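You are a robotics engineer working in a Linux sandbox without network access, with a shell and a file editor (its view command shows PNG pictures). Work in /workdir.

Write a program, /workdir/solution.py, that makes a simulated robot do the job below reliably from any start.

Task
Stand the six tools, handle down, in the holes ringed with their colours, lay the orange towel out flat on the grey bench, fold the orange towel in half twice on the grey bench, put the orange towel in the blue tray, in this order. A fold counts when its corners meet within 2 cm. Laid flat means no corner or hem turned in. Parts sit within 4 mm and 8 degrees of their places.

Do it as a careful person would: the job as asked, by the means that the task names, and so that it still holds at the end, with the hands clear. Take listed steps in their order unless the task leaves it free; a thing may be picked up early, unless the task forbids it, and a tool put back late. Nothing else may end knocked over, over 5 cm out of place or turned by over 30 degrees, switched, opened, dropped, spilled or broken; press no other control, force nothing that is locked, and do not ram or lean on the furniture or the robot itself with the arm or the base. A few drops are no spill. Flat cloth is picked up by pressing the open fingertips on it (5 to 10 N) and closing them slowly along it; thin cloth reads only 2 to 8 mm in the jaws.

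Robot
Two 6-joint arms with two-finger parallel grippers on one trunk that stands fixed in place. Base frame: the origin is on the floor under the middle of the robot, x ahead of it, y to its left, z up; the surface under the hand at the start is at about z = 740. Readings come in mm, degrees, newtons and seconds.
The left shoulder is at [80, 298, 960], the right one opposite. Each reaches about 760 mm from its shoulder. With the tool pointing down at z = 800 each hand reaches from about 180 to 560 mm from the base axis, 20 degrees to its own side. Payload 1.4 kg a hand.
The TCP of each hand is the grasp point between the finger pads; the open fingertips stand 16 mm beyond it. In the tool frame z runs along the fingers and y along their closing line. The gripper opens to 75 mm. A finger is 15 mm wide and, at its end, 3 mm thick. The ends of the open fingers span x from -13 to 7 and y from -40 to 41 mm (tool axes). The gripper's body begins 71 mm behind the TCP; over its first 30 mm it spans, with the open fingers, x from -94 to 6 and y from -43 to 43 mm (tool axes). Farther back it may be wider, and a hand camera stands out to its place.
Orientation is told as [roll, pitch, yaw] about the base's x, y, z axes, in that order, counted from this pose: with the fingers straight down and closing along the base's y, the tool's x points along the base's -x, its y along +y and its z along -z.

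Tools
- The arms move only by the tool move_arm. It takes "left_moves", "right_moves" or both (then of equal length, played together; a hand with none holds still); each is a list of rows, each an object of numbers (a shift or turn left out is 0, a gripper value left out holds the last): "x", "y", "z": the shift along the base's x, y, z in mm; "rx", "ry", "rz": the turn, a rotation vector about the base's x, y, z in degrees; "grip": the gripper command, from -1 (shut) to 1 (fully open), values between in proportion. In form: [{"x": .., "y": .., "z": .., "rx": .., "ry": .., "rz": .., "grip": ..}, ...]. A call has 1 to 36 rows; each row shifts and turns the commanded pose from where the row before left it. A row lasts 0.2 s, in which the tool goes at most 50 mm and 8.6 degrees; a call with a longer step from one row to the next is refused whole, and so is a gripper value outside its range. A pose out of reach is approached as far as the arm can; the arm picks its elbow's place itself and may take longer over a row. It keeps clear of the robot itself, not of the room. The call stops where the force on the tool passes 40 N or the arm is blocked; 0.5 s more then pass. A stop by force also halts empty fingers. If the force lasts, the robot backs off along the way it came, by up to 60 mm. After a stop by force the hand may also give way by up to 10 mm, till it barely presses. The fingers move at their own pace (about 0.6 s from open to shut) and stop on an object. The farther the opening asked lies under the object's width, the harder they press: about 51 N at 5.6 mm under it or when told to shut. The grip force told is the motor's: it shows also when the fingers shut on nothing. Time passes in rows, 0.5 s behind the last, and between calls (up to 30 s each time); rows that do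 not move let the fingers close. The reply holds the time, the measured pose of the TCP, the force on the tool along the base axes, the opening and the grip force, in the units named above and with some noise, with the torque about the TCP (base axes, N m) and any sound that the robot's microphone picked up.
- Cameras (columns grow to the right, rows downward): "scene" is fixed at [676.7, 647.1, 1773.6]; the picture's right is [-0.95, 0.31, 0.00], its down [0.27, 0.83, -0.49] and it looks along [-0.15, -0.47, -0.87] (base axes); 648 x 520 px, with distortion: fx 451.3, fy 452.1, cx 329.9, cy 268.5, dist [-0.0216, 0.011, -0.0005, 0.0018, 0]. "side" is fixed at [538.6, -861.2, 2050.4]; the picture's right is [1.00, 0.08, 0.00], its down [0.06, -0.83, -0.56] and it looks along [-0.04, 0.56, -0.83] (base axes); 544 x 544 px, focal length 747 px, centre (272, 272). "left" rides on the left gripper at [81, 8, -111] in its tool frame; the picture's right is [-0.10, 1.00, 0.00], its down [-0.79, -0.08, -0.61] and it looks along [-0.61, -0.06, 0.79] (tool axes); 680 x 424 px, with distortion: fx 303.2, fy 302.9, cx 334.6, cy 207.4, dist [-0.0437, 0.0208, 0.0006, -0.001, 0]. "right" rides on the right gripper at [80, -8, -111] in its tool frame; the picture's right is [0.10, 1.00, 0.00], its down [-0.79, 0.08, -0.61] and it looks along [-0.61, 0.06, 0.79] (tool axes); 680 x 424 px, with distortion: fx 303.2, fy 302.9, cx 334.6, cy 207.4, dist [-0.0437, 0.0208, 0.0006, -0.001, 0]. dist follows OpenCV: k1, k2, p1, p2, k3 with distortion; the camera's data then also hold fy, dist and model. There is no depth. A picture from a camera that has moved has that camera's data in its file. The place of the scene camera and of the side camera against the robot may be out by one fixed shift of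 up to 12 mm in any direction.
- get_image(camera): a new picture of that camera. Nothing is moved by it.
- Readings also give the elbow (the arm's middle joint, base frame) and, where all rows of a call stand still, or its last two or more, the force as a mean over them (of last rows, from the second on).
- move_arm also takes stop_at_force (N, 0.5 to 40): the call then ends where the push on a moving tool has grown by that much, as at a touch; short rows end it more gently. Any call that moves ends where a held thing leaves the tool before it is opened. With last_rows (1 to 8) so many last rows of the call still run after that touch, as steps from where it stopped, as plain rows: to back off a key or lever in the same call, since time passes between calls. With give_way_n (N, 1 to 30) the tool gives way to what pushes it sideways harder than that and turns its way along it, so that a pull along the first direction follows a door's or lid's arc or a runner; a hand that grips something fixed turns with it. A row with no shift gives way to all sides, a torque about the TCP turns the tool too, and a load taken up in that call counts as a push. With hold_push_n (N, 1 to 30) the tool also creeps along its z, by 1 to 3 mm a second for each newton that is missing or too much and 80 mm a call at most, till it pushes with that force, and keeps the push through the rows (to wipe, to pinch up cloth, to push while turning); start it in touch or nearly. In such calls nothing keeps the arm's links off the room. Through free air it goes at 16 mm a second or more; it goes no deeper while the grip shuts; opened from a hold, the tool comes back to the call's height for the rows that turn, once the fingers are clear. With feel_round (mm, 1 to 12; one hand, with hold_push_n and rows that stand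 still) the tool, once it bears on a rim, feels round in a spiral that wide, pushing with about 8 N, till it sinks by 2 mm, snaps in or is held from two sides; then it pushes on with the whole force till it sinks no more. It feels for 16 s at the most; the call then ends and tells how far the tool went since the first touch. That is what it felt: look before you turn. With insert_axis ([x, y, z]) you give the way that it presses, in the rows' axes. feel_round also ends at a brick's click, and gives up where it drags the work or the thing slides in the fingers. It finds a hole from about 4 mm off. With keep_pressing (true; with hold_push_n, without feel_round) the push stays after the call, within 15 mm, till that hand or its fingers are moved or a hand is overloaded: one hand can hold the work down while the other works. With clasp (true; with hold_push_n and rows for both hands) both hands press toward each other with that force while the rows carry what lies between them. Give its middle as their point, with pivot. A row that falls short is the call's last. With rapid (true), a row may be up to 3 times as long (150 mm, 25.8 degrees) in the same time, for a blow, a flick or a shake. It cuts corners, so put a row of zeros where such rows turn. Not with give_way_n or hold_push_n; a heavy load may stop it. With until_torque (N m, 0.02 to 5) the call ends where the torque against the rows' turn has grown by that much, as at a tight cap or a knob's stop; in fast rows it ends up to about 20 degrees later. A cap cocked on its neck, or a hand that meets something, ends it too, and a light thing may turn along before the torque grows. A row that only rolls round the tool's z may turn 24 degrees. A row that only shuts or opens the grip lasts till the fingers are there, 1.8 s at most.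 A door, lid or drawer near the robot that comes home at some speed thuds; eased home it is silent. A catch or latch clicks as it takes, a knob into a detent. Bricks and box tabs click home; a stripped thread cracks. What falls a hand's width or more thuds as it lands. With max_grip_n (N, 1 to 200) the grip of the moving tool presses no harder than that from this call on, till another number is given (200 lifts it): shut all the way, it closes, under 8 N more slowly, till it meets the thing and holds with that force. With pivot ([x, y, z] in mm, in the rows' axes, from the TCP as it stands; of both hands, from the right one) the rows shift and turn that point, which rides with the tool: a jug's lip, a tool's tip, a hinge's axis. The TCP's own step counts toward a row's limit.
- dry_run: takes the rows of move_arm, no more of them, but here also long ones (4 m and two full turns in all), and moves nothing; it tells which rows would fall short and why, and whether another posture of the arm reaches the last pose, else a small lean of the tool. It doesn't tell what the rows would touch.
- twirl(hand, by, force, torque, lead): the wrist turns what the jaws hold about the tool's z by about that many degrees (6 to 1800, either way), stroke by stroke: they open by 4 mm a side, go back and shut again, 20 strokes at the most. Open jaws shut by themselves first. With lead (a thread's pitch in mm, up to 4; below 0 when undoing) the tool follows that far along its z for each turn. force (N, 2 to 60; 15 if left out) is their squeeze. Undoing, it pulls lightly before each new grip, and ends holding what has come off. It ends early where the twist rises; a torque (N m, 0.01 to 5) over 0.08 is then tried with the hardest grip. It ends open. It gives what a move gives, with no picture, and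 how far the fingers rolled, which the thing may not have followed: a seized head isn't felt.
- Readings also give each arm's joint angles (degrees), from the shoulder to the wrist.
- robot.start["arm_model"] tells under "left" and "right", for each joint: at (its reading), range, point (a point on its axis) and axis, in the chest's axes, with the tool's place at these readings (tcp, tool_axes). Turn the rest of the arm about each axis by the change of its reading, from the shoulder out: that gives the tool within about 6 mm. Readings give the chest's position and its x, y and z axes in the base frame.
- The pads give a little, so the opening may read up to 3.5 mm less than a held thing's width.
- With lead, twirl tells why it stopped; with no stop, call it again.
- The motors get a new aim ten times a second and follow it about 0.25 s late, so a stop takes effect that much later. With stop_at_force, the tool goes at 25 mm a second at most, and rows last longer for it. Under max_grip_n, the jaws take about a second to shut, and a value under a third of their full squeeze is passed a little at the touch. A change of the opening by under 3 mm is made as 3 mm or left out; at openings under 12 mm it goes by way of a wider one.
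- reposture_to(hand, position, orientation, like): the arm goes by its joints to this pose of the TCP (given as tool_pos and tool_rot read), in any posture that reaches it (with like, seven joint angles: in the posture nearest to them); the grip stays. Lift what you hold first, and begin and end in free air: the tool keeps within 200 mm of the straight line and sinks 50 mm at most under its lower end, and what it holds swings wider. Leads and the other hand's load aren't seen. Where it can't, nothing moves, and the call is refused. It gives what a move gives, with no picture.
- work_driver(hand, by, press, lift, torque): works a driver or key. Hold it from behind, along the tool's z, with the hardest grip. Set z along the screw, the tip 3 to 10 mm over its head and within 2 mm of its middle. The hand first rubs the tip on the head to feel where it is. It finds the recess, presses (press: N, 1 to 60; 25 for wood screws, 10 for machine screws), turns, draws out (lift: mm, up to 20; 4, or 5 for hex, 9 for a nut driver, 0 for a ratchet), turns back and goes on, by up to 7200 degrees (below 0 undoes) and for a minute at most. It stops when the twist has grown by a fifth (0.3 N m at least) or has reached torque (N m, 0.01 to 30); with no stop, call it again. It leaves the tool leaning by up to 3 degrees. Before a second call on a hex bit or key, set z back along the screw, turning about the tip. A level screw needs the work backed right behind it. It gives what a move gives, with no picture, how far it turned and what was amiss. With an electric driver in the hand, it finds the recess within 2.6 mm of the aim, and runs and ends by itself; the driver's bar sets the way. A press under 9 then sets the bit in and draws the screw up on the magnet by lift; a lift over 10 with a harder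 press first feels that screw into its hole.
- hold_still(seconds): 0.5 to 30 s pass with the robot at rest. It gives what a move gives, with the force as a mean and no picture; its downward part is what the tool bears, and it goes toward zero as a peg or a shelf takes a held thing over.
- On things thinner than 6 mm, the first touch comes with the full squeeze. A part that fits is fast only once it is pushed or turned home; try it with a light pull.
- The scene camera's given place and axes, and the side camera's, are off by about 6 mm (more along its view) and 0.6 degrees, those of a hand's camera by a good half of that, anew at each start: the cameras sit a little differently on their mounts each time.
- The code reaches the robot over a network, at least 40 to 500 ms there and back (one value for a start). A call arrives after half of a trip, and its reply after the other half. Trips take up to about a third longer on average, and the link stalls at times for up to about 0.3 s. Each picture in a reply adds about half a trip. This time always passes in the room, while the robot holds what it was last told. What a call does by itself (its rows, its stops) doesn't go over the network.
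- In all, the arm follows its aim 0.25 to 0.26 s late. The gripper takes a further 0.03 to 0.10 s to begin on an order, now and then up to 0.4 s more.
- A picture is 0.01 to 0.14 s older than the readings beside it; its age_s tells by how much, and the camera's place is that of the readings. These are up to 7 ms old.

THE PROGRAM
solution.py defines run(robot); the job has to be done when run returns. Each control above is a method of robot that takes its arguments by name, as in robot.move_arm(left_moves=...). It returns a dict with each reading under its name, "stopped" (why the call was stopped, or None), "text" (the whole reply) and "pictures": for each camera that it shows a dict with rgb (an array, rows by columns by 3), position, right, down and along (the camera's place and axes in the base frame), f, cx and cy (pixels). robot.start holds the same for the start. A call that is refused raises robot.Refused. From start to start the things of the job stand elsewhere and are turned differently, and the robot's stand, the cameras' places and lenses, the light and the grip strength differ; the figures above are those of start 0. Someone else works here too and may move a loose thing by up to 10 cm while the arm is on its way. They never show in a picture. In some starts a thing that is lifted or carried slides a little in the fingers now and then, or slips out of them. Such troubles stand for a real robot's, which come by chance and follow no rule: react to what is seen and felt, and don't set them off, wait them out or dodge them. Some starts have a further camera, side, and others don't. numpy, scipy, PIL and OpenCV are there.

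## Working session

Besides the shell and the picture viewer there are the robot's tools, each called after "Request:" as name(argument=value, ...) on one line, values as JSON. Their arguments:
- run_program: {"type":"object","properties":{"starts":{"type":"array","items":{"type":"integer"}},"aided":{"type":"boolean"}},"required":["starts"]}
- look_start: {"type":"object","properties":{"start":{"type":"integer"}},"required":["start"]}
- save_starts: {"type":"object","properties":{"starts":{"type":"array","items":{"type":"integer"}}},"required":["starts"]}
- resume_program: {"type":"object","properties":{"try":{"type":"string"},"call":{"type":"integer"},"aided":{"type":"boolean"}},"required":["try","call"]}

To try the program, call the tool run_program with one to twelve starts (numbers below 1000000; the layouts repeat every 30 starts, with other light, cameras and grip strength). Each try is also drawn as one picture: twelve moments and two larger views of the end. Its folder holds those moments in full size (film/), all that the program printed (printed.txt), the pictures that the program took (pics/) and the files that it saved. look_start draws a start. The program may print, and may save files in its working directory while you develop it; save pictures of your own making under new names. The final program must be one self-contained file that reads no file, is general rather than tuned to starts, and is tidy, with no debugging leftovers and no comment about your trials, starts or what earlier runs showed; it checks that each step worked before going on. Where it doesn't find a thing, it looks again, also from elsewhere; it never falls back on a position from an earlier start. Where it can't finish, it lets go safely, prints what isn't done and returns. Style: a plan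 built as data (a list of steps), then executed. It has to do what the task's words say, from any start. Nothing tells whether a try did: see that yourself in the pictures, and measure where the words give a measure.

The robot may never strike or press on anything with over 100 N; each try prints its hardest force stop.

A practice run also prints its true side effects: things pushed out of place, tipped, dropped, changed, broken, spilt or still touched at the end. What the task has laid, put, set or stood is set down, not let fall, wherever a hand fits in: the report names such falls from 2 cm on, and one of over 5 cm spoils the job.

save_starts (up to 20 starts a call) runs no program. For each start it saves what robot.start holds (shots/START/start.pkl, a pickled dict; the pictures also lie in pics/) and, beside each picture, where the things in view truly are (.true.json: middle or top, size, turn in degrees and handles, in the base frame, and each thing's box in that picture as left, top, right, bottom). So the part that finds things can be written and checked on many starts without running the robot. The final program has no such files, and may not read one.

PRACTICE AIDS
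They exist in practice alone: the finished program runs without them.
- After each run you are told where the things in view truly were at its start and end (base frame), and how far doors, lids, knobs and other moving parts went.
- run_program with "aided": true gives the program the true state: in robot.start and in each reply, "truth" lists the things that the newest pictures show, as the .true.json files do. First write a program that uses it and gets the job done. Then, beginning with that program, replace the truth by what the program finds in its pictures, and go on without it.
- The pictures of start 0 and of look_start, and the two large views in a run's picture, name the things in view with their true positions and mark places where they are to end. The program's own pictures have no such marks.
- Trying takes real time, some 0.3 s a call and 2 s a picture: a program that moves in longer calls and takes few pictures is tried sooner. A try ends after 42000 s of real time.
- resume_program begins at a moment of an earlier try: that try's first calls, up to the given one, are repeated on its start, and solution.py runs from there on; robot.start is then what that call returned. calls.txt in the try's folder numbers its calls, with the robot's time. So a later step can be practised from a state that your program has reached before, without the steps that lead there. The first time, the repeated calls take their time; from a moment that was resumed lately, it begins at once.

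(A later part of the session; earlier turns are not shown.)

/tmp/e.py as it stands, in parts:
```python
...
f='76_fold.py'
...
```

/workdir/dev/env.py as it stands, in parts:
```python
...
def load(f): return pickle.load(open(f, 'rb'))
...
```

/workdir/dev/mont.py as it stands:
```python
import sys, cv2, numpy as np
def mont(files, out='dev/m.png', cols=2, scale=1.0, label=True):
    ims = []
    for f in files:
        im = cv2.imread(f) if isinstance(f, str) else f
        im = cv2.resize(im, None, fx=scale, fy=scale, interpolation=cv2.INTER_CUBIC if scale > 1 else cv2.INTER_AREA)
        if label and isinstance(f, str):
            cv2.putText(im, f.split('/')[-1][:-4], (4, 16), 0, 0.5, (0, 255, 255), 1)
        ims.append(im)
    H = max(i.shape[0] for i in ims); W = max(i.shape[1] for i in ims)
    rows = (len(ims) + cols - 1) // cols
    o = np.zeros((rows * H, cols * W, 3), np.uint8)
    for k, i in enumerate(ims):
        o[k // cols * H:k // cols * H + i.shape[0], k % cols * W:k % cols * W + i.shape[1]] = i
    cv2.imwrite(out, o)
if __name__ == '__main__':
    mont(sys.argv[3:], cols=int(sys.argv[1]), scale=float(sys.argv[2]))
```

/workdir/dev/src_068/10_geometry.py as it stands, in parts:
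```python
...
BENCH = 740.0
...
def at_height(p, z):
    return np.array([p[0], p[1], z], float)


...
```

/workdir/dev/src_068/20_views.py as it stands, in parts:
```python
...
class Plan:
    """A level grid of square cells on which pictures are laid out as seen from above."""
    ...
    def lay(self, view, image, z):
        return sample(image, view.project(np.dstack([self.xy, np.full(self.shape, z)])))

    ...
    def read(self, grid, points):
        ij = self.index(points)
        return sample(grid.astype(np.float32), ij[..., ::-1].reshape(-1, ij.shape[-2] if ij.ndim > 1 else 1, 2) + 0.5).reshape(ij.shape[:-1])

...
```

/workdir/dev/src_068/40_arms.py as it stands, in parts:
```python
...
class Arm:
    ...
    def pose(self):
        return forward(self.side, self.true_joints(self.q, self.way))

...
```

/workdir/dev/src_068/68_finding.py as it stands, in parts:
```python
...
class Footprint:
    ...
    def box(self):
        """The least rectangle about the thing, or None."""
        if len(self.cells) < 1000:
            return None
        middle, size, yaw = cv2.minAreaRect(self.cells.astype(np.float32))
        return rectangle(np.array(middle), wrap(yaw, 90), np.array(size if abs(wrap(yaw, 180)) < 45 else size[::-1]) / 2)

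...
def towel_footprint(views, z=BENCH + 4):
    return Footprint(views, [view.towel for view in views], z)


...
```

```bash
cd /workdir; cat dev/src/60_tools.py
```

```text
# ---------------------------------------------------------------- standing the tools
# A handle is given as (end, axis): the middle of its free end, and the direction from there to the head.

GRASP_LEAN, GRASP_OPENING, LET_GO_OPENING = 22.0, 34.0, 26.0
# A handle that meets the near rim slides in as the wrist yields, one on the far rim jams: so aim a little short.
HOLE_AIM = np.array([-0.6, 0.0, 0.0])


def handle_in(frame, handle):
    return frame[0] + frame[1] @ handle[0], frame[1] @ handle[1]


def handle_scores(views, colour, ends, axes, first=2.0):
    """For each of many handles, how well the views show its colour on it, from first on, and none around it: 1 at best."""
    s = np.arange(first, HANDLE_LENGTH - 1, 3.0)
    total = count = 0
    for view in views:
        mask = cv2.GaussianBlur(colour_mask(view, colour).astype(np.float32), (0, 0), 0.8)
        side = unit(np.cross(axes, ends - view.pose[0]))[:, None]

        def amount(image, stations, offsets):
            return sum(sample(image, view.project(ends[:, None] + stations[:, None] * axes[:, None] + o * side)).sum(1) for o in offsets) / len(offsets)

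        shown = amount(view.free, s, (-3.5, 0, 3.5))
        beyond = np.array([-3.0, -6, -9, HANDLE_LENGTH + 4, HANDLE_LENGTH + 8])[0 if first < 5 else 3:]
        total = total + 1.5 * amount(mask, s, (-3.5, 0, 3.5)) - 0.5 * shown - amount(mask, s, (-10, 10)) - amount(mask, beyond, (0,))
        count = count + shown
    return total / max(count.max(), 8)


def fit_handle(views, colour, handle, frame, spread, with_end=True):
    """Fits a handle to the edges in the views; spread tells its freedom in the frame's axes. Also tells the share of edges that agree."""
    middle = handle[0] + HANDLE_LENGTH / 2 * handle[1]

    def trial(x):
        axis = turn(frame @ x[3:]) @ handle[1]
        return middle + frame @ x[:3] - HANDLE_LENGTH / 2 * axis, axis

    def edges_in(view, x):
        outline = Outline()
        outline.handle(*trial(x), view.pose[0], colour, 20, with_end)
        return outline.arrays()

    x = np.zeros(6)
    for reach in (7, 4, 3, 2):
        matches = [match_edges(view, view.pose, edges_in(view, x), reach, reach > 2) for view in views]

        def misfit(y):
            across = np.concatenate([((view.project(edges_in(view, y)[0][found]) - uv) * normal).sum(1)
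                                     for view, (uv, normal, found) in zip(views, matches)]) / max(reach / 5, 0.5)
            return np.concatenate([np.sign(across) * np.sqrt(np.log1p(across ** 2)), y / spread])

        solved = least_squares(misfit, x, method='lm', max_nfev=60)
        x = solved.x
    in_view = sum(view.sees(edges_in(view, x)[0]).sum() for view in views)
    return trial(x), (abs(solved.fun[:-6]) < 1.3).sum() / max(in_view, 20)


def lying_handle(views, colour, middle, yaw):
    """The handle that lies near this middle and heading, from two views or more, with its score."""
    rng = np.random.default_rng(0)
    mean, spread = np.array([*middle, yaw, 0.0]), np.array([9, 9, 12, 6, 7.0])
    for _ in range(6):
        x = mean + spread * rng.standard_normal((1200, 5))
        axes = np.column_stack([np.cos(np.radians(x[:, 3])), np.sin(np.radians(x[:, 3])), np.tan(np.radians(x[:, 4]))])
        axes = unit(axes)
        scores = handle_scores(views, colour, x[:, :3] - HANDLE_LENGTH / 2 * axes, axes)
        elite = x[np.argsort(scores)[-40:]]
        mean, spread = elite.mean(0), 1.3 * elite.std(0) + 0.2
    k = scores.argmax()
    middle, axis = x[k, :3], axes[k]

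    def head_shows(way):
        line = middle + np.outer(np.arange(4.0, 32, 2) + HANDLE_LENGTH / 2, way)
        side = 17 * unit(np.cross(way, UP))
        shown = [sample(v.lab, v.project(np.array([line - side / 6, line, line + side / 6, line - side, line + side]))) for v in views]
        return np.mean([length(s[:3, None] - s[None, 3:]).min(1).mean() for s in shown])

    axis = max((axis, -axis), key=head_shows)
    return fit_handle(views, colour, (middle - HANDLE_LENGTH / 2 * axis, axis), np.eye(3), np.full(6, 3.0))[0], scores[k]


def find_fixtures(scene):
    """Looks for the stand and the board anew; returns the views."""
    rig, board, stand = scene.rig, scene.board, scene.stand
    withdraw(rig)
    views = [rig.look(name) for name in rig.fixed]
    found = set()
    for fixture, shift, swerve in ((stand, 0, 20), (board, 0, -20), (stand, -90, 40), (stand, 90, -30)):
        if fixture not in found:
            view = look_at(rig, rig.left, fixture.to_base(fixture.middle + [0, shift, 0]), 360, swerve)
            if view:
                views.append(view)
                if stand.anchor(view, [level_pose(*search_stand(view, stand.rings))]):
                    found.add(stand)
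                if board.anchor(view, [stand.pose, level_pose(*search_board(view)[:2])]):
                    found.add(board)
    if stand not in found:
        raise Failure('the stand is not in view')
    return views


def find_tool(scene, colour, views):
    """Finds a tool that is not where it was, first roughly by the given views and then from close by."""
    rig, board = scene.rig, scene.board
    board.lying.pop(colour, None)
    plan = Plan((120, -200), (860, 560), 4.0)
    for further in ((), ((350, 50), (600, 50), (350, 430), (600, 430))):
        views = views + [view for xy in further for view in [look_at(rig, rig.left, at_height(xy, BENCH), 400)] if view]
        marks = [[(s, 0, 0) for s in np.linspace(-48, 48, 13)]]
        layers = {z: standing_out(plan, views, [colour], z, 1.0) for z in (7, 19, 31, 43)}
        for _ in range(3):
            (score, xy, yaw), z = max(((best_match(plan, [layer], marks, range(0, 180, 8)), z) for z, layer in layers.items()), key=lambda b: b[0][0])
            middle = at_height(xy, BENCH + z)
            close = [view for swerve in (-40, 40) for view in [look_at(rig, rig.left, middle, 270, swerve)] if view]
            if len(close) == 2:
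                handle, score = lying_handle(close, colour, middle, yaw)
                LOG('  candidate', middle, yaw, score, handle[0], handle[1] * 57.3)
                if score > 0.5:
                    board.lying[colour] = handle_in(undo(board.pose), handle)
                    return
            for layer in layers.values():
                layer[length(plan.xy - xy) < 40] = 0
    raise Failure('it is nowhere to be seen')


def plan_grasp(scene, colour, handle, stations):
    """The hand's pose that takes this handle with most room and reach, with the camera toward the handle's end; or None."""
    end, axis = handle
    level = along(heading(axis))
    points = np.vstack([gripper_points(GRASP_OPENING), gripper_points(2 * HANDLE_RADIUS)])
    best = (-4.0, None)
    for roll in (0, -8, 8, -16, 16, -24, 24, -34, 34):
        tilt = swing_onto(level, axis) @ turn(roll * level)
        R = tilt @ hand_axes(heading(axis), -GRASP_LEAN)
        for station in stations:
            for height in (4, 7, 10, 12):
                pose = end + station * axis + height * tilt @ UP, R
                reach = min(scene.rig.left.slack(raised(pose, up)) for up in (0, 60))
                if reach > 2:
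                    room = scene.clearance(pose[0] + points @ R.T, but=colour)
                    merit = min(room, 3.5) + 0.2 * min(reach, 10) - 0.03 * abs(roll) - 0.3 * height + 0.06 * (station - stations[0])
                    best = max(best, (merit, pose, room, reach, roll, station, height), key=lambda b: b[0])
    LOG('  grasp', best[0], *best[2:])
    return best[1]


def holds_tool(arm):
    return 7 < arm.width < 16


def take_tool(scene, colour):
    """Picks up a lying tool; returns its handle in the hand's frame."""
    rig, board, arm = scene.rig, scene.board, scene.rig.left
    end, axis = handle = handle_in(board.pose, board.lying[colour])
    grasp = (plan_grasp(scene, colour, handle, (50, 56, 62, 68))
             or plan_grasp(scene, colour, (end + HANDLE_LENGTH * axis, -axis), (48, 54, 60)))
    if grasp is None:
        raise Failure('the hand cannot get at it')
    held = handle_in(undo(grasp), handle)
    hover = raised(grasp, 55)
    above = at_height(hover[0], max(hover[0][2] + 40, min(arm.pose[0][2], BENCH + 170))), hover[1]
    rig.move({arm: [above], rig.right: [rest_pose(rig.right)]}, straight=False, openings={arm: GRASP_OPENING}, rest=0)
    rig.move({arm: [hover]}, rest=3)
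    view = rig.look('left')
    if abs(board.lying[colour][0] - board.in_notch(colour)[0]).max() < 8:
        handle = handle_in(board.anchor(view) or board.pose, board.lying[colour])
    seen, share = fit_handle([view], colour, handle, rz(heading(axis)), np.array([8, 3, 0.5, 0.3, 0.3, 2.0]))
    score = handle_scores([view], colour, seen[0][None], seen[1][None])[0]
    LOG('  lying', seen[0] - handle[0], seen[1] * 57.3, share, score)
    if share < 0.6 or score < 0.35:
        raise Failure('it has moved')
    R = swing_onto(axis, seen[1]) @ grasp[1]
    grasp = seen[0] - R @ held[0], R
    rig.move({arm: [raised(grasp, 25)]}, speed=90, rest=2)
    rig.settle({arm: raised(grasp, 25)}, 2.0, weights=(1, 1, 0.4))
    rig.move({arm: [grasp]}, speed=50, rest=2)
    LOG('  settled', rig.settle({arm: grasp}, 1.3), arm.pose[0] - grasp[0])
    rig.grip([arm], [24, 16, 0], rest=2)
    end, axis = handle_in(undo(arm.pose), seen)
    del board.lying[colour]
    rig.move({arm: [raised(grasp, 25)]}, speed=60, rest=0)
    if not holds_tool(arm):
        raise Failure('it is not in the fingers')
    return end * [1, 0, 1], unit(axis * [1, 0, 1])


def lay_tool_back(scene, colour, held):
    """Lays the held tool into its notch and lets go."""
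    rig, board, arm = scene.rig, scene.board, scene.rig.left
    end, axis = handle_in(board.pose, board.in_notch(colour))
    R = hand_axes(heading(axis) + (180 if held[1][0] > 0 else 0), -GRASP_LEAN)
    R = swing_onto(R @ held[1], axis) @ R
    R = max((turn(roll * axis) @ R for roll in (0, -12, 12, -24, 24)), key=lambda R: min(arm.slack((end - R @ held[0], R)), 8))
    goal = end + 2 * UP - R @ held[0], R
    rig.move({arm: [raised(arm.pose, max(BENCH + 150 - arm.pose[0][2], 0)), raised(goal, 110)]}, straight=False, rest=0)
    for height in (25, 0):
        rig.move({arm: [raised(goal, height)]}, speed=70, rest=2)
        rig.settle({arm: raised(goal, height)}, 2.0, tries=2)
    rig.grip([arm], [18, GRASP_OPENING], rest=2)
    rig.move({arm: [raised(goal, 70)]})
    board.lying[colour] = board.in_notch(colour)


def watching_pose(scene, colour):
    """Where the right hand sees a hole from the side, past the tools that stand."""
    stand, arm = scene.stand, scene.rig.right
    target, R = stand.to_base(stand.hole(colour) + 20 * UP), hand_axes(stand.yaw + 58, 50)
    poses = [(target - distance * R @ unit([-0.43, 0, 0.9]) - R @ arm.mount()[0], R) for distance in range(300, 520, 20)]
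    return next((pose for pose in poses if arm.slack(pose) > 5), rest_pose(arm))


def upright_pose(held, end):
    """The hand's pose, in the stand's frame, that holds the tool upright with its handle's end at this place."""
    R = hand_axes(0, 90 - GRASP_LEAN)
    R = swing_onto(R @ held[1], UP) @ R
    return end - R @ held[0], R


def measure_held(scene, colour, held):
    """Looks at the held tool with both hands; returns its handle in the hand's frame, and the stand's frame if the left hand saw it."""
    rig, stand, arm = scene.rig, scene.stand, scene.rig.left
    views = [rig.look('right'), rig.look('left')]
    if not holds_tool(arm):
        raise Failure('it has slipped out of the fingers')
    DUMP('held', ([copy.deepcopy(v) for v in views], stand, held, colour, arm))
    aside = stand.anchor(views[0])
    if aside is None:
        raise Failure('the stand has moved')
    frame = stand.anchor(views[1])
    views[0].pose = chain(frame or aside, chain(undo(aside), views[0].pose))
    parts = [arm.pose[0] + part @ arm.pose[1].T for part in gripper_parts(arm.width + 2)]
    ring = stand.to_base([stand.hole(colour) + (RING_RADIUS + 1) * along(a) for a in range(0, 360, 30)])
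    views[0].hide(parts + [ring])
    views[1].hide([np.vstack(parts[3:6] + parts[8:11]), ring])
    slips = np.array([(angle, slide) for angle in range(-30, 31, 2) for slide in range(-30, 31, 2)])
    ends, axes = np.array([handle_in((arm.pose[0], arm.pose[1] @ ry(a)), (held[0] + s * held[1], held[1])) for a, s in slips]).transpose(1, 0, 2)
    scores = handle_scores(views, colour, ends, axes) - 0.002 * abs(slips).sum(1)
    k = scores.argmax()
    seen, share = fit_handle(views, colour, (ends[k], axes[k]), arm.pose[1], np.array([3, 1.5, 3, 1.5, 4, 1.5]))
    found = handle_in(undo(arm.pose), seen)
    over = handle_in(undo(frame or aside), seen)
    LOG('  measured', scores[k], share, found[0], found[1] * 57.3, 'over hole', over[0] - stand.hole(colour), over[1] * 57.3, frame is None)
    if scores[k] < 0.25:
        raise Failure('it does not sit in the fingers as it should')
    return found, frame


def aim_at_hole(scene, colour, held):
    """Looks and corrects until the handle's end is just over its hole."""
    rig, stand, arm = scene.rig, scene.stand, scene.rig.left
    aim = stand.hole(colour) + HOLE_AIM
    for attempt in range(7):
        held, seen = measure_held(scene, colour, held)
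        frame = seen or stand.pose
        end, axis = handle_in(undo(frame), handle_in(arm.pose, held))
        miss = end - aim
        near = length(axis[:2]) < 0.04 and miss[2] < 12
        if seen and near and abs(miss[0]) < 1.8 + 0.1 * attempt and abs(miss[1]) < 1.0 + 0.1 * attempt:
            break
        goal = chain(frame, upright_pose(held, aim + 6 * UP))
        fine = near and length(miss[:2]) < 5
        if not fine:
            rig.move({arm: [raised(goal, max(miss[2] - 14, 0)), goal]}, speed=50, rest=2)
        rig.settle({arm: goal}, 0.7 if fine else 1.0, held[0], (1, 1, 0.4), swing=not fine)
    return held, frame


def lower_into_hole(scene, colour, held, frame):
    """Lowers the handle to the bottom of the hole, as far as the hand has room; tells whether it went in."""
    rig, arm = scene.rig, scene.rig.left
    aim, above = scene.stand.hole(colour) + HOLE_AIM, arm.pose

    def miss():
        return handle_in(undo(frame), handle_in(arm.pose, held))[0] - aim

    def pose_at(ahead, depth):
        return above[0] + frame[1] @ [ahead - first[0], 0, -depth - first[2]], above[1]

    first = miss()
    for ahead, depth in ((0, 8), (-3, 9), (0, 13)):
        rig.move({arm: [pose_at(ahead, depth)]}, speed=25, rest=2)
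        LOG('  down', depth, miss(), arm.force)
        if miss()[2] < -5.5:
            break
    else:
        rig.move({arm: [raised(above, 3)]}, speed=40, rest=2)
        return False
    points = gripper_points(LET_GO_OPENING) @ above[1].T
    deepest = next((d for d in np.arange(HOLE_DEPTH - 1, 18, -1) if scene.clearance(pose_at(0, d)[0] + points) > 2.5), 18)
    for depth in (17, deepest):
        rig.move({arm: [pose_at(0.4, depth)]}, speed=25, rest=2)
    LOG('  down', depth, miss(), arm.force)
    return miss()[2] < -12


def put_in_hole(scene, colour, held):
    """Turns the held tool upright, sets it down in its hole, and backs away."""
    rig, stand, arm = scene.rig, scene.stand, scene.rig.left
    hole, watch = stand.hole(colour), watching_pose(scene, colour)
    rig.move({arm: [raised(arm.pose, max(BENCH + 115 - arm.pose[0][2], 0))] + [stand.placed(upright_pose(held, hole + way)) for way in ([-65, 0, 50], 25 * UP)],
              rig.right: [rig.right.pose, pose_between(rig.right.pose, watch, 0.6), watch]}, speed=120, rest=3)
    for _ in range(4):
        held, frame = aim_at_hole(scene, colour, held)
        if lower_into_hole(scene, colour, held, frame):
            break
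    else:
        raise Failure('it does not go into its hole')
    rig.grip([arm], [17, LET_GO_OPENING], rest=2)
    (p, R), back = arm.pose, -along(stand.yaw)
    rig.move({arm: [(p + 35 * back + 16 * UP, R), (p + 70 * back + 70 * UP, R)]}, speed=70, rest=1)


def stands_in_hole(scene, colour, view):
    frame = scene.stand.anchor(view)
    if frame is None:
        return False
    end, axis = handle_in(frame, scene.stand.in_hole(colour))
    axes = unit(axis + [(x, y, 0) for x in (-0.03, 0, 0.03) for y in (-0.03, 0, 0.03)])
    score = handle_scores([view], colour, np.tile(end, (len(axes), 1)), axes, HOLE_DEPTH + 4).max()
    LOG('  STANDS', colour, score, [(o['tilt'], o['foot_top_z'][0]) for n, o in _STATE['truth'].items() if n.startswith(colour + ' ') and 'tray' not in n])
    return score > 0.5


def stand_tool(scene, colour):
    """Stands one tool in its hole, looking for things anew whenever they are not as expected."""
    rig, arm = scene.rig, scene.rig.left
    held = trouble = None
    for attempt in range(6):
        try:
            if trouble:
                views = find_fixtures(scene)
                if held and not holds_tool(arm):
                    held = None
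                if held and attempt >= 3:
                    held = lay_tool_back(scene, colour, held)
                if not held:
                    rig.move({arm: [rest_pose(arm)], rig.right: [watching_pose(scene, colour)]}, straight=False, openings={arm: FULL_OPENING}, rest=3)
                    if stands_in_hole(scene, colour, rig.look('right')):
                        break
                    rig.move({rig.right: [rest_pose(rig.right)]}, straight=False)
                    find_tool(scene, colour, views)
            held = held or take_tool(scene, colour)
            if held[1][0] > 0:
                held = lay_tool_back(scene, colour, held)
                held = take_tool(scene, colour)
            put_in_hole(scene, colour, held)
            held = None
            if stands_in_hole(scene, colour, rig.look('right')):
                break
            raise Failure('it does not stand in its hole')
        except Failure as failure:
            trouble = failure
            LOG('TROUBLE', colour, failure)
    else:
        if held and holds_tool(arm):
            lay_tool_back(scene, colour, held)
        raise trouble
    scene.stand.filled.add(colour)
```

```bash
cd /workdir; cat dev/ed.py dev/env.py dev/s.py dev/v.py dev/top.py dev/pick.py dev/g1.py; cat dev/t11.py; python3 dev/s.py 068
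```

```text
def sub(f,a,b,n=1):
    f='/workdir/dev/src/'+f if '/' not in f else f
    s=open(f).read(); assert a in s,(f,a); open(f,'w').write(s.replace(a,b) if n==0 else s.replace(a,b,n))
def cut(f,a,b,new):
    "replace from the start of a up to (not including) b; b=None: to the end"
    f='/workdir/dev/src/'+f if '/' not in f else f
    s=open(f).read(); i=s.index(a); j=len(s) if b is None else s.index(b,i+1); open(f,'w').write(s[:i]+new+s[j:])
import glob, sys
sys.path.insert(0, '/workdir/dev')
for _f in sorted(glob.glob('/workdir/dev/src/[0-9]*.py')) + ['/workdir/dev/devlib.py']:
    exec(compile(open(_f).read(), _f, 'exec'))
ALIAS()
from mont import mont
def LOG(*a): print(*[round(float(x), 2) if isinstance(x, (float, np.floating)) else x for x in a])
def SAVE(name, image): pass
def DUMP(name, thing): pass
def load(f): return pickle.load(open(f, 'rb'))
import json
def picture_of(f):
    p = json.load(open(f[:-4] + '.json')); p['rgb'] = cv2.imread(f)[..., ::-1].copy(); return p
class Replay:
    "gives the pictures of a run in their order"
    def __init__(self, run):
        self.start = load('/workdir/shots/%s/start.pkl' % run.split('start')[1])
        self.files = [f for f in sorted(glob.glob('/workdir/runs/%s/pics/*.png' % run)) if not os.path.basename(f).startswith('000')]
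    def get_image(self, camera):
        f = self.files.pop(0); assert camera in os.path.basename(f), (f, camera)
        return {'pictures': {camera: picture_of(f)}}
def survey_views(run, n=14):
    r = Replay(run); rig = Rig(r); views = []
    while len(views) < n:
        name = os.path.basename(r.files[0])[:-4].split('_')[-1]
        if name == 'right' and len(views) > 4 and views[-1].name == 'left': break
        views.append(rig.look(name))
    return rig, views
class Fake:
    "a robot that goes exactly where it is told"
    Refused = Exception
    def __init__(self, scene): self.scene = scene
def fake(scene):
    rig = scene.rig
    def play(aims, grips=None, rest=0, **k):
        for a in aims:
            a.aim = aims[a][-1]; a.q = a.aim.copy()
            if grips and a in grips: a.width = max(grips[a][-1], 4)
        return True
    rig.play = play
    for a in rig.arms.values(): a.aims = lambda track: track
import sys,re,glob,numpy as np,json
run=sys.argv[1]
dirs=sorted(glob.glob(f'/workdir/runs/{run}_start*'),key=lambda d:int(d.split('start')[-1]))
if len(sys.argv)>2: dirs=[f'/workdir/runs/{run}_start{s}' for s in sys.argv[2:]]
for d in dirs:
    print('==',d.split('/')[-1])
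    for l in open(d+'/log.txt'):
        m=re.match(r'\s*([\d.]+) #(\d+)\s+(\S+)(.*)',l)
        if not m: continue
        t,n,key,rest=m.groups()
        if key in('DONE','NOT') and 'flat' not in rest and '| [[' in rest:
            C=np.array(json.loads(rest.split('| ')[-1])); name=rest.split(' open')[0][-14:]
            if 'again' in name or 'tray' in name:
                D=np.linalg.norm(C[:,None,:2]-C[None,:,:2],axis=2)
                rel=C-[*C[0,:2],740]
                print('  #%s %s %s A2 %s B2 %s B1 %s z %s max %.0f'%(n,key,name,rel[1,:2].astype(int),rel[3,:2].astype(int),rel[2,:2].astype(int),rel[[0,1,3,2],2].astype(int),D.max()))
            else:
                print('  #%s %s %s A %s B %s z %s'%(n,key,name,(C[1]-C[0])[:2].astype(int),(C[3]-C[2])[:2].astype(int),(C[:,2]-740).astype(int)))
        if key in('HELD','HUNG','IN','CARRY'): print('     ',key,rest[:150].replace('.0','').replace(', ',','))
import sys,re,glob,numpy as np
run=sys.argv[1]
dirs=sorted(glob.glob(f'/workdir/runs/{run}_start*'),key=lambda d:int(d.split('start')[-1]))
if len(sys.argv)>2: dirs=[f'/workdir/runs/{run}_start{s}' for s in sys.argv[2:]]
num=lambda s:[float(x) for x in re.findall(r'-?\d+\.?\d*',s)]
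for d in dirs:
    out=[]; last=None; wp=np.zeros(2)
    for l in open(d+'/log.txt'):
        m=re.match(r'\s*([\d.]+) #(\d+)\s+(\S+)(.*)',l)
        if not m: continue
        t,n,key,rest=m.groups(); head,_,c=rest.partition('|'); c=num(c); C=np.array(c[:12]).reshape(4,3) if len(c)>=12 else None; v=num(head)
        if key=='workplace': wp=np.array(v[:2])
        if key=='tip':
            p=np.array(num(head.split('seen')[1])); dist=np.linalg.norm(C[:,:2]-p[:2],axis=1) if C is not None else np.zeros(1)
            last='%s%d:%d/f%.2f'%(head.split()[0][0].upper(),dist.argmin(),dist.min(),p[4])
        if key=='shut': out.append((last or 'pinch')+'/w'+','.join('%.1f'%w for w in v[6::7])); last=None
        if key=='trail': out.append('trail%d'%v[-1])
        if key=='stretch': out.append('S%d>%d'%(v[0],v[1]))
        if key=='flaps': out.append('flaps')
        if key in('AWAY','TOWARD') and C is not None:
            o=C[np.argsort(C[:,0])]; o=o[:2] if key=='AWAY' else o[2:]; o=o[np.argsort(-o[:,1])]
            out.append('%s%d(%d,%d w%d z%d %d%%)'%(key[0],v[0],*(o[:,0]-wp[0]),np.linalg.norm(o[0,:2]-o[1,:2]),o[:,2].max()-740,100*c[12]))
        if key=='SIDE': out.append('Y'+re.sub(r'[ .]+',' ',head.strip()))
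        if key=='UNFLAT': out.append('|'+str(re.search(r'open (\S+)',l) and re.search(r'open (\S+)',l)[1]))
        if key=='TROUBLE': out.append('!'+head.strip()[:45]+'!\n   ')
        if key=='REPLY': out.append('REPLY'+head[:70])
        if key=='wall': out.append('tray')
        if key in('NOT','DONE'): out.append('<%s #%s t%d %s>\n   '%(key,n,float(t),re.search(r'open (\S+) top (\S+)',l) and '%s %s %s'%re.search(r'open (\S+) top (\S+) pairs (.*?\])',l).groups()))
    print(d.split('start')[-1]+':',' '.join(out).replace('!\n    <','! <').rstrip())
exec(open('/workdir/dev/env.py').read())
# usage: top.py run tag[<prev] cam cols scale [starts...]  rectified views of all dumps with this tag (that follow a dump whose tag starts with prev)
import glob
run,tag,cam,cols,scale=sys.argv[1:6]
prev=''
if '<' in tag: tag,prev=tag.split('<')
dirs=sorted(glob.glob(f'/workdir/runs/{run}_start*'),key=lambda d:int(d.split('start')[-1]))
if len(sys.argv)>6: dirs=[f'/workdir/runs/{run}_start{s}' for s in sys.argv[6:]]
ims=[]
lo,hi=eval(os.environ.get('BOX','(190,-270),(730,230)'))
for d in dirs:
    fs=sorted(glob.glob(d+'/d[0-9]*.pkl'))
    for k,f in enumerate(fs):
        t=os.path.basename(f)[5:-4]
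        if not any(t==x or (x.endswith('*') and t.startswith(x[:-1])) for x in tag.split(',')) or (prev and not os.path.basename(fs[k-1])[5:].startswith(prev)): continue
        vs=load(f)
        plan=Plan(lo,hi,1.0)
        for v in [v for v in vs if v.name in cam.split(',') or cam=='any']:
            im=plan.lay(v,v.rgb[...,::-1].copy(),BENCH+4)
            m=plan.lay(v,v.towel.astype(np.float32),BENCH+4)>0.5
            if m.any(): im=np.clip(im*(200/np.percentile(im[m][:,2],80)),0,255).astype(np.uint8)
            if os.environ.get('TIPS'):
                for tip in towel_footprint(vs).tips():
                    p=plan.index(tip.point)[::-1].astype(int); q=plan.index(tip.point+30*along(tip.inward))[::-1].astype(int)
                    cv2.circle(im,tuple(p.tolist()),5,(0,255,0) if tip.flaw<0.22 else (0,255,255) if tip.flaw<0.4 else (0,0,255),2); cv2.line(im,tuple(p.tolist()),tuple(q.tolist()),(0,255,0),1)
            im=np.ascontiguousarray(im[::-1,::-1])
            cv2.putText(im,'%s %s %s'%(d.split('start')[-1],os.path.basename(f)[1:-4],v.name[0]),(5,28),0,0.9,(0,255,255),2)
            ims.append(im)
a,b=eval(os.environ.get('RANGE','0,999'))
print(len(ims))
mont(ims[a:b],'/workdir/dev/m.png',int(cols),float(scale))
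exec(open('/workdir/dev/env.py').read())
# usage: pick.py run tag[:k] camera cols scale [starts...]   one view per start
import glob
run,tag,cam,cols,scale=sys.argv[1:6]
k=0
if ':' in tag: tag,k=tag.split(':'); k=int(k)
dirs=sorted(glob.glob(f'/workdir/runs/{run}_start*'),key=lambda d:int(d.split('start')[-1]))
if len(sys.argv)>6: dirs=[f'/workdir/runs/{run}_start{s}' for s in sys.argv[6:]]
ims=[]
for d in dirs:
    fs=sorted(glob.glob(d+f'/d*_{tag}.pkl'))
    if not fs or k>=len(fs): continue
    vs=[v for v in load(fs[k]) if v.name in cam.split(',') or cam=='any']
    for v in vs:
        im=v.rgb[...,::-1].copy()
        if os.environ.get('TINT'):
            im[v.free==0]=(im[v.free==0]*0.6+[50,0,50]).astype(np.uint8)
            cv2.drawContours(im,cv2.findContours(v.towel.astype(np.uint8),cv2.RETR_LIST,1)[0],-1,(0,255,0),1)
        if v.name in SIDES: im=cv2.rotate(im,cv2.ROTATE_180)
        elif os.environ.get('CROP'):
            c=v.project(np.array([[450,-50,760.]]))[0].astype(int); r=int(os.environ['CROP'])
            im=cv2.resize(im[max(c[1]-r,0):c[1]+r,max(c[0]-r,0):c[0]+r],(420,420),interpolation=cv2.INTER_CUBIC)
        im=np.ascontiguousarray(im)
        cv2.putText(im,d.split('start')[-1],(5,28),0,1,(0,255,255),2)
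        ims.append(im)
mont(ims,'/workdir/dev/m.png',int(cols),float(scale))
# offline dry run with a drawn world
exec(open('/workdir/dev/f1.py').read().split("if __name__")[0])
CHECKPOINT=ORDER=lambda *a:None
def dry(s,verbose):
    global LOG
    sc,d=scene_of(s); fake(sc); rig=sc.rig; tr=d['blue tray']; W=dict(tray=Tray(level_pose(tr.get('centre',tr.get('top')),tr['yaw']+90)))
    for a in rig.arms.values(): a.q=a.joints_for(rest_pose(a)); a.aim=a.q.copy()
    A=np.array(d['orange towel']['own_corners'][2][:2]); c=np.array(d['orange towel']['centre'][:2])
    W['towel']=np.array([A,A+130*along(85)[:2],c+[0,110],c+[-90,20],c+[-50,-70],A+130*along(172)[:2]]);W['h']=6
    pics=rig.robot.start['pictures']
    def look_(n):
        v=View(n,dict(pics[n]),rig.fixed[n] if n in rig.fixed else rig.arms[n].camera()); im=np.full_like(v.rgb,100)
        g=v.on_level(np.stack(np.meshgrid(np.arange(im.shape[1]),np.arange(im.shape[0])),-1)+.5,BENCH); g1=v.on_level(np.stack(np.meshgrid(np.arange(im.shape[1]),np.arange(im.shape[0])),-1)+.5,BENCH+30)
        plan=Plan((0,-700),(1000,600),1.0)
        for poly,h,col in ((W['tray'].corners,30,(30,70,130)),(W['towel'],W['h'],(170,85,35))):
            m=plan.fill(poly)
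            for k in (0,.5,1): im[plan.read(m,g+(g1-g)*k*h/30)>.5]=col
        v.rgb=im
        if n in rig.arms: rig.arms[n].hide_gripper(v)
        return v
    rig.look=look_
    G=globals(); saved={}
    def hook(name,after=None,before=None):
        f=saved[name]=G[name]
        def g(*a,**k):
            before and before(); r=f(*a,**k); after and after(); return r
        G[name]=g
    o=lambda *p:sc.workplace+np.array(p,float)
    def tr_(): h=o(25,-170);u=along(40)[:2];v=along(130)[:2];e=h+350*u; W['towel']=np.array([e,e-70*u+70*v,h+60*u+50*v,h+60*u-50*v,e-70*u-70*v])
    def st(t,h=6): return lambda:W.update(towel=t(),h=h)
    hook('trail',before=tr_); hook('shift_tray',after=lambda:W.update(tray=Tray(sc.tray.pose)))
    hook('trade_corner',before=st(lambda:np.array([o(20,200),o(20,-200),o(240,-85),o(180,-25),o(200,57)])-[0,sc.workplace[1]]))
    hook('lay_near',after=st(lambda:rectangle(o(203,-12),2,(162,145))))
    hook('lay_far',after=st(lambda:rectangle(o(193,-13),-4,(190,148)))); hook('smooth',after=st(lambda:rectangle(o(203,3),2,(204,148))))
    def apex(): W['towel']=rectangle(o(150,2),1,(60,149)) if W['h']==6 else rectangle(o(150,0),-2,(58,102))
    hook('take_hem',after=apex)
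    hook('fold_over',after=lambda:W.update(towel=rectangle(o(106,-4),-2,(102,154)),h=12) if W['h']==6 else W.update(towel=rectangle(o(133,0),-2,(77,102)),h=22))
    hook('turn_towel',after=st(lambda:rectangle(o(160,0),-2,(154,102)),12))
    hook('put_in_tray',after=st(lambda:rectangle(sc.tray.pose[0],0,(102,77)),22))
    saved['stretch']=G['stretch']; G['stretch']=lambda scene:(saved['stretch'](scene),450)[1]
    saved['TOWEL']=G['TOWEL']; G['TOWEL']=lambda:np.array([[900,900,0.]]*4)
    lines=[]; LOG=lambda *a:lines.append(' '.join(str(round(float(x),2) if isinstance(x,(float,np.floating)) else x) for x in a))
    t=time.time(); VAR.update(turn=(120,33),rolls=(14,30),force=7,until=1,rng=np.random.default_rng(0))
    try: left=execute(sc,[Step('', lambda s: 0, None, 1)] + [s._replace(tries=1) for s in build_plan(sc)[6:]])
    finally:
        G.update(saved)
        if verbose: print('\n'.join(l[:330] for l in lines))
    import re
    worst=[(int(m[2]),int(m[3]),k) for k,l in enumerate(lines) if 'carry' in l or 'stages' in l for m in re.findall(r'(-?\d+)/(-?\d+)/(-?\d+)/(-?\d+)',l)]
    print(s,'left',[x.name for x in left][:1],[l[:80] for l in lines if 'TROUBLE' in l],'slack',min(worst),'room',min(w[1:] for w in worst),'travel',min((float(l.split()[-1]),k) for k,l in enumerate(lines) if 'travel' in l),round(time.time()-t))
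for s in sys.argv[2:]: dry(int(s),int(sys.argv[1]))
def OFFS(yaw):
    "A2, B2, B1 against A1: toward the open side, toward the first crease"
    c = np.asarray(STACK()); d = cdist(c[:, :2], c[:, :2]).max()
    return str(((c[[1, 3, 2]] - c[0]) @ rz(yaw))[:, :2].round().astype(int).tolist()).replace(' ', '') + ' z %s max %.0f' % ((c[[0, 1, 3, 2], 2] - 740).astype(int), d)
def run(robot):
    robot = Spy(robot)
    scene, = AUTORESTORE(robot); rig = scene.rig; arm = rig.right
    o = np.argsort(TOWEL()[:, 2]); VAR['order'] = [o[0], o[1], o[3], o[2]]
    base = dict(dir=135, side=0, opening=70, depth=60, follow=18, rolls=(14, 30), lean=6, force=9, hang=(12, 12, 12, 15, 20, 20), hlean=6, release=((-10, 10), (-50, 22), (-56, 90)), high=272, low=14)
    v = dict(base, **VARIANT(71, VARIANTS))
    def axes(inward, roll, lean): return turn(-roll * along(inward + 90)) @ hand_axes(inward - 90, lean)
    def grip_at(corner, yaw):
        inward = yaw + v['dir']
        point = corner + (v['depth'] - v['opening'] / 2) * along(inward) + v['side'] * along(inward + 90)
        return tips_at(point + v['opening'] / 2 * np.sin(np.radians(v['rolls'][0])) * UP, axes(inward, v['rolls'][0], v['lean'])), tips_at(point + v['follow'] * along(inward), axes(inward, v['rolls'][1], v['lean']))
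    travel(scene, {arm: raised(grip_at(at_height(scene.towel[2], BENCH), frame_yaw(scene.towel))[0], 80), rig.left: rest_pose(rig.left)}, {arm: v['opening']}, rest=4)
    corner, yaw = sight_towel(scene, arm, QUARTERED, 2)
    LOG('START', OFFS(yaw), 'corner', (corner - STACK()[0]) @ rz(yaw))
    pinch(rig, {arm: grip_at(corner, yaw)}, v['opening'], v['force'])
    tips, inward = tips_of(arm.pose), yaw + v['dir']
    LOG('  HELD', arm.width, (tips - corner) @ rz(inward), ((STACK() - tips) @ rz(inward)).round().tolist())
    r0, r1 = v['rolls'][1], v['hang'][0]
    carry_cloth(scene, {arm: [(tips + s * along(inward) + z * UP, axes(inward, r, v['hlean'])) for s, z, r in ((10, 60, r0), (60, 150, (r0 + r1) / 2), (110, v['high'], r1))]}, speed=100, rest=2)
    LOG('  HUNG', arm.width, ((STACK() - tips_of(arm.pose)) @ rz(inward)).round().tolist())
    DUMP('hung', [look(scene, 'scene')])
    frame = scene.tray.pose; yaw = scene.tray.yaw - 90; inward = yaw + v['dir']
    end = frame[0] + frame[1] @ [-104, -78, TRAY_FLOOR] + 40 * along(inward) + v['side'] * along(inward + 90)
    way = v.get('way', ((190, v['high']), (180, 200), (120, 150), (50, 80), (10, 35), (0, v['low'])))
    carry_cloth(scene, {arm: [(end + s * along(inward) + z * UP, axes(inward, r, v['hlean'])) for (s, z), r in zip(way, v['hang'])]}, speed=100, rest=2)
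    LOG('  IN', arm.width, (tips_of(arm.pose) - end) @ rz(inward), ((STACK() - tips_of(arm.pose)) @ rz(inward)).round().tolist())
    let_go(scene, {arm: [s * along(inward) + z * UP for s, z in v['release']]}, v.get('wide', 50))
    view = look_at(rig, arm, frame[0], 330); DUMP('intray', [look(scene, 'right')])
    LOG('END', OFFS(yaw))
VARIANTS = [dict(opening=62, depth=42, follow=34),
            dict(opening=70, depth=50, follow=34, rolls=(14, 38), lean=10, hang=(0, -10, -10, 0, 20, 28)),
            dict(opening=62, depth=46, follow=27, release=((0, 4), (0, 30), (0, 90)), low=20),
            ]
== 068_start90
  #210 DONE  towel in half A [0 4] B [ 2 11] z [ 3 14  7 10]
  #225 DONE wel lengthwise A [4 0] B [ 9 -1] z [ 3 13  6 10]
  #249 DONE  in half again A2 [5 0] B2 [ 8 -1] B1 [-13  -5] z [ 3  9 16 21] max 21
      CARRY  (16,16) 9 | [[503,-157,743],[508,-157,749],[490,-162,761],[511,-158,756]]
      HELD  9 [40.6 -1.4  3. ] [[-1,0,7],[-3,-4,16],[-6,8,43],[-5,-5,21]]
      HUNG  8.6 [[-1,2,1],[-3,-0,12],[-3,19,35],[-4,1,17]]
      IN  8.3 [192.9   1.9 268.1] [[196,8,273],[192,5,282],[186,19,307],[190,6,288]]
      IN  8.3 [ 7.2  0.6 14.3] [[11,7,20],[9,2,28],[4,11,55],[7,2,34]]
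  #272 DONE el in the tray A2 [-10 -17] B2 [-13 -21] B1 [-27  -6] z [ 7  7 12 23] max 28
== 068_start92
  #280 DONE  towel in half A [-2 10] B [12 19] z [3 6 8 4]
  #295 DONE wel lengthwise A [10  1] B [ 18 -12] z [3 6 7 4]
  #321 DONE  in half again A2 [11  2] B2 [16 -2] B1 [ 5 13] z [ 3  6 18 24] max 19
      CARRY  (16,16) 6 | [[457,-144,743],[468,-142,746],[462,-131,764],[473,-146,758]]
      HELD  8.8 [38.3 -1.9  3.2] [[-9,22,11],[-10,12,12],[-11,9,37],[-14,6,29]]
      HUNG  8.6 [[-6,21,8],[-7,12,11],[-7,15,36],[-11,10,29]]
      IN  8.4 [191.   -0.9 270.1] [[164,9,280],[164,-1,284],[160,-3,307],[158,-2,299]]
      IN  8.4 [ 2.9  0.3 15.3] [[-18,13,26],[-18,2,27],[-22,-4,50],[-25,-2,43]]
  #343 DONE el in the tray A2 [  0 -19] B2 [ -1 -28] B1 [  7 -22] z [ 7  7 17 28] max 28
== 068_start94
== 068_start95
  #221 DONE  towel in half A [-16   8] B [ 9 16] z [ 4 24  3 20]
  #235 NOT wel lengthwise A [ 7 16] B [ 16 -10] z [ 4 24  3 15]
== 068_start96
  #166 DONE  towel in half A [ 0 13] B [17 24] z [3 6 8 3]
  #181 DONE wel lengthwise A [14 -1] B [ 22 -17] z [3 6 7 3]
  #204 DONE  in half again A2 [15 -2] B2 [-4  5] B1 [ 2 20] z [ 3  7 21 25] max 26
      CARRY  (16,16) 6 | [[486,-96,743],[501,-98,747],[488,-76,765],[482,-91,761]]
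      HELD  7.8 [35.3  1.5  3.9] [[-4,10,6],[-5,-1,10],[-3,-1,23],[-6,8,26]]
      HUNG  7.8 [[-2,12,2],[-3,2,9],[-1,6,21],[-3,15,22]]
      IN  7.7 [191.1   1.9 270.1] [[184,12,275],[183,2,281],[182,2,294],[179,9,295]]
      IN  7.5 [ 2.4  3.1 13.8] [[-1,13,19],[-2,1,23],[-2,-0,36],[-5,6,38]]
  #228 DONE el in the tray A2 [  4 -22] B2 [ 1 -7] B1 [19 -6] z [ 7  7 24 28] max 22
== 068_start97
  #171 DONE  towel in half A [ 1 14] B [16 21] z [ 8 14  4  7]
  #187 DONE wel lengthwise A [14  0] B [ 19 -14] z [ 8 15  5  8]
  #212 DONE  in half again A2 [14  0] B2 [14 -3] B1 [-5 15] z [ 5 11 18 28] max 26
      CARRY  (14,30) 9 | [[475,-133,745],[489,-133,751],[470,-118,768],[489,-136,758]]
      HELD  8.7 [38.5 -1.4  1.3] [[-15,9,13],[-15,-1,14],[-19,0,32],[-22,-1,26]]
      HUNG  8.4 [[-9,11,8],[-9,2,12],[-7,7,29],[-12,5,25]]
      IN  8.1 [193.1   0.1 267.6] [[185,8,280],[186,-3,282],[188,-3,299],[183,-1,295]]
      IN  8.1 [ 3.2 -4.1 14. ] [[-1,2,25],[-1,-8,25],[-1,-10,42],[-6,-9,37]]
  #235 DONE el in the tray A2 [  1 -18] B2 [  1 -20] B1 [13 -3] z [ 7  7 22 29] max 21
== 068_start99
  #160 DONE  towel in half A [0 9] B [14 20] z [ 6 14  3  3]
  #175 DONE wel lengthwise A [10  1] B [ 20 -12] z [ 6 14  3  3]
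  #199 DONE  in half again A2 [ 8 -1] B2 [22  1] B1 [ 5 14] z [ 3  9 17 25] max 22
      CARRY  (14,30) 9 | [[503,-165,743],[511,-166,749],[508,-151,765],[525,-164,757]]
      HELD  8.6 [ 24.5 -31.1  -0.7] [[-3,9,9],[-4,4,13],[-9,-2,37],[-11,-4,26]]
      HUNG  8.2 [[-5,5,2],[-5,1,6],[-4,-3,30],[-8,-5,21]]
      IN  7.8 [191.3  -0.2 269.9] [[195,8,275],[196,3,278],[194,-9,301],[192,-5,291]]
      IN  7.8 [ 2.5  0.7 17. ] [[13,8,22],[13,4,24],[10,-11,46],[8,-6,36]]
  #221 DONE el in the tray A2 [  0 -13] B2 [  5 -27] B1 [ 12 -17] z [ 7 11 19 32] max 27
== 068_start100
  #172 DONE  towel in half A [-2 12] B [11 14] z [3 9 5 5]
  #187 DONE wel lengthwise A [11  1] B [ 14 -13] z [3 9 4 5]
  #210 DONE  in half again A2 [11  2] B2 [5 4] B1 [-3 10] z [ 3  8 24 24] max 16
      CARRY  (16,16) 9 | [[464,-74,743],[475,-72,748],[461,-64,764],[469,-70,764]]
      HELD  8.2 [37.7 -1.2  5.3] [[1,15,4],[-1,6,10],[-2,17,32],[-8,15,33]]
      HUNG  8 [[1,14,2],[-1,7,12],[-2,25,27],[-8,24,29]]
      IN  7.7 [192.5  -0.3 269.4] [[179,11,273],[177,2,280],[176,11,300],[171,10,302]]
      IN  7.5 [ 3.1 -0.2 13.5] [[-9,14,17],[-11,5,23],[-13,12,43],[-18,11,45]]
  #231 DONE el in the tray A2 [ -5 -21] B2 [ -9 -22] B1 [ -4 -16] z [ 7  8 24 35] max 24
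== 068_start104
  #168 NOT  towel in half A [-2 14] B [ 8 20] z [3 5 3 9]
== 068_start105
  #170 NOT  towel in half A [-2  6] B [ 4 13] z [ 3 13  4 10]
== 068_start107
  #182 DONE  towel in half A [-2  7] B [ 0 12] z [ 3  8  3 11]
  #198 DONE wel lengthwise A [7 2] B [12 -2] z [ 3  8  3 10]
  #223 DONE  in half again A2 [6 1] B2 [30  0] B1 [-11   7] z [ 3  8 10 22] max 42
      CARRY  (16,16) 9 | [[456,-145,743],[462,-144,748],[445,-138,762],[486,-145,750]]
      HELD  7.6 [34.8 -1.   5.8] [[-36,20,-3],[-12,17,12],[-7,16,34],[-11,-6,9]]
      HUNG  7.2 [[-83,61,-256],[-10,18,7],[-4,26,24],[-9,-4,10]]
      IN  6.8 [189.7  -0.8 268. ] [[106,111,34],[180,10,281],[189,16,296],[181,-12,278]]
      IN  6.8 [ 2.2  0.3 12.1] [[146,141,10],[-8,13,22],[-4,17,42],[-5,-10,20]]
  #247 NOT el in the tray A2 [ -76 -206] B2 [ -83 -228] B1 [ -72 -178] z [14  8 18 19] max 243
== 068_start109
  #162 DONE  towel in half A [-1 10] B [ 2 13] z [ 3 12  9 10]
  #178 DONE wel lengthwise A [10  1] B [13 -3] z [ 3 12  8 10]
  #202 DONE  in half again A2 [10  0] B2 [14 -1] B1 [-1  3] z [ 3 10 16 22] max 16
      CARRY  (14,30) 9 | [[479,-168,743],[489,-168,750],[478,-165,762],[493,-169,756]]
      HELD  8.6 [40.2  4.  -0.2] [[5,-11,10],[4,-20,13],[-6,-16,29],[1,-23,19]]
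      HUNG  8.2 [[6,-2,0],[6,-12,5],[0,-4,22],[4,-12,12]]
      IN  7.8 [190.9   0.9 271.1] [[214,15,274],[215,6,279],[213,21,304],[213,4,285]]
      IN  7.8 [ 4.7 -1.9 15.6] [[36,6,19],[36,-2,23],[30,13,47],[33,-5,29]]
  #225 DONE el in the tray A2 [ -4 -20] B2 [ -1 -27] B1 [-11 -15] z [ 7  9 19 23] max 27
```

```bash
cd /workdir; cat > dev/u1.py <<'E'
exec(open('/workdir/dev/env.py').read())
import re,json
# rectified crops about the open corner of the quartered towel, with the true corners
ims=[]
for run in sys.argv[1:]:
  for d in sorted(glob.glob(f'/workdir/runs/{run}_start*'),key=lambda d:int(d.split('start')[-1])):
    fs=sorted(glob.glob(d+'/d[0-9]*.pkl'))
    Cs=[np.array(json.loads(l.split('| ')[-1])) for l in open(d+'/log.txt') if 'DONE fold the towel in half again' in l and 'NOT' not in l]
    ks=[k for k,f in enumerate(fs) if f.endswith('lifted.pkl')]
    for C,k in zip(Cs,ks):
        v=load(fs[k-1])[0]
        for v in [v]+[w for w in load(fs[k-2]) if w.name=='right']:
            fp=towel_footprint([v],BENCH+20); c=fp.box()[2]
            plan=Plan(c-[90,30],c+[30,90],0.4)
            im=plan.lay(v,v.rgb[...,::-1].copy(),BENCH+22)
            m=plan.lay(v,v.towel.astype(np.float32),BENCH+22)>0.5
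            im=np.clip(im*(200/np.percentile(im[m][:,2],80)),0,255).astype(np.uint8)
            im=np.ascontiguousarray(im[::-1,::-1])
            rel=(C-C[2])[[0,1,3],:2].round().astype(int).tolist()
            cv2.putText(im,d.split('start')[-1]+' '+str(rel).replace(' ',''),(2,14),0,0.45,(0,255,255),1)
            ims.append(im)
            print(d[-3:],(v.pose[0]-at_height(c,BENCH)).round())
mont(ims,'/workdir/dev/m.png',4,1.0)
E
python3 dev/u1.py 068
```

```text
t90 [-58. -57. 201.]
t90 [-181. -124.  401.]
t92 [-59. -63. 206.]
t92 [-170. -136.  399.]
t96 [-75. -58. 210.]
t96 [-167. -136.  395.]
t97 [-63. -64. 202.]
t97 [-171. -148.  399.]
t99 [-51. -71. 202.]
t99 [-186. -158.  405.]
100 [-70. -60. 207.]
100 [-154. -120.  393.]
107 [-66. -58. 197.]
107 [-171. -133.  397.]
109 [-62. -57. 199.]
109 [-172. -142.  405.]
```

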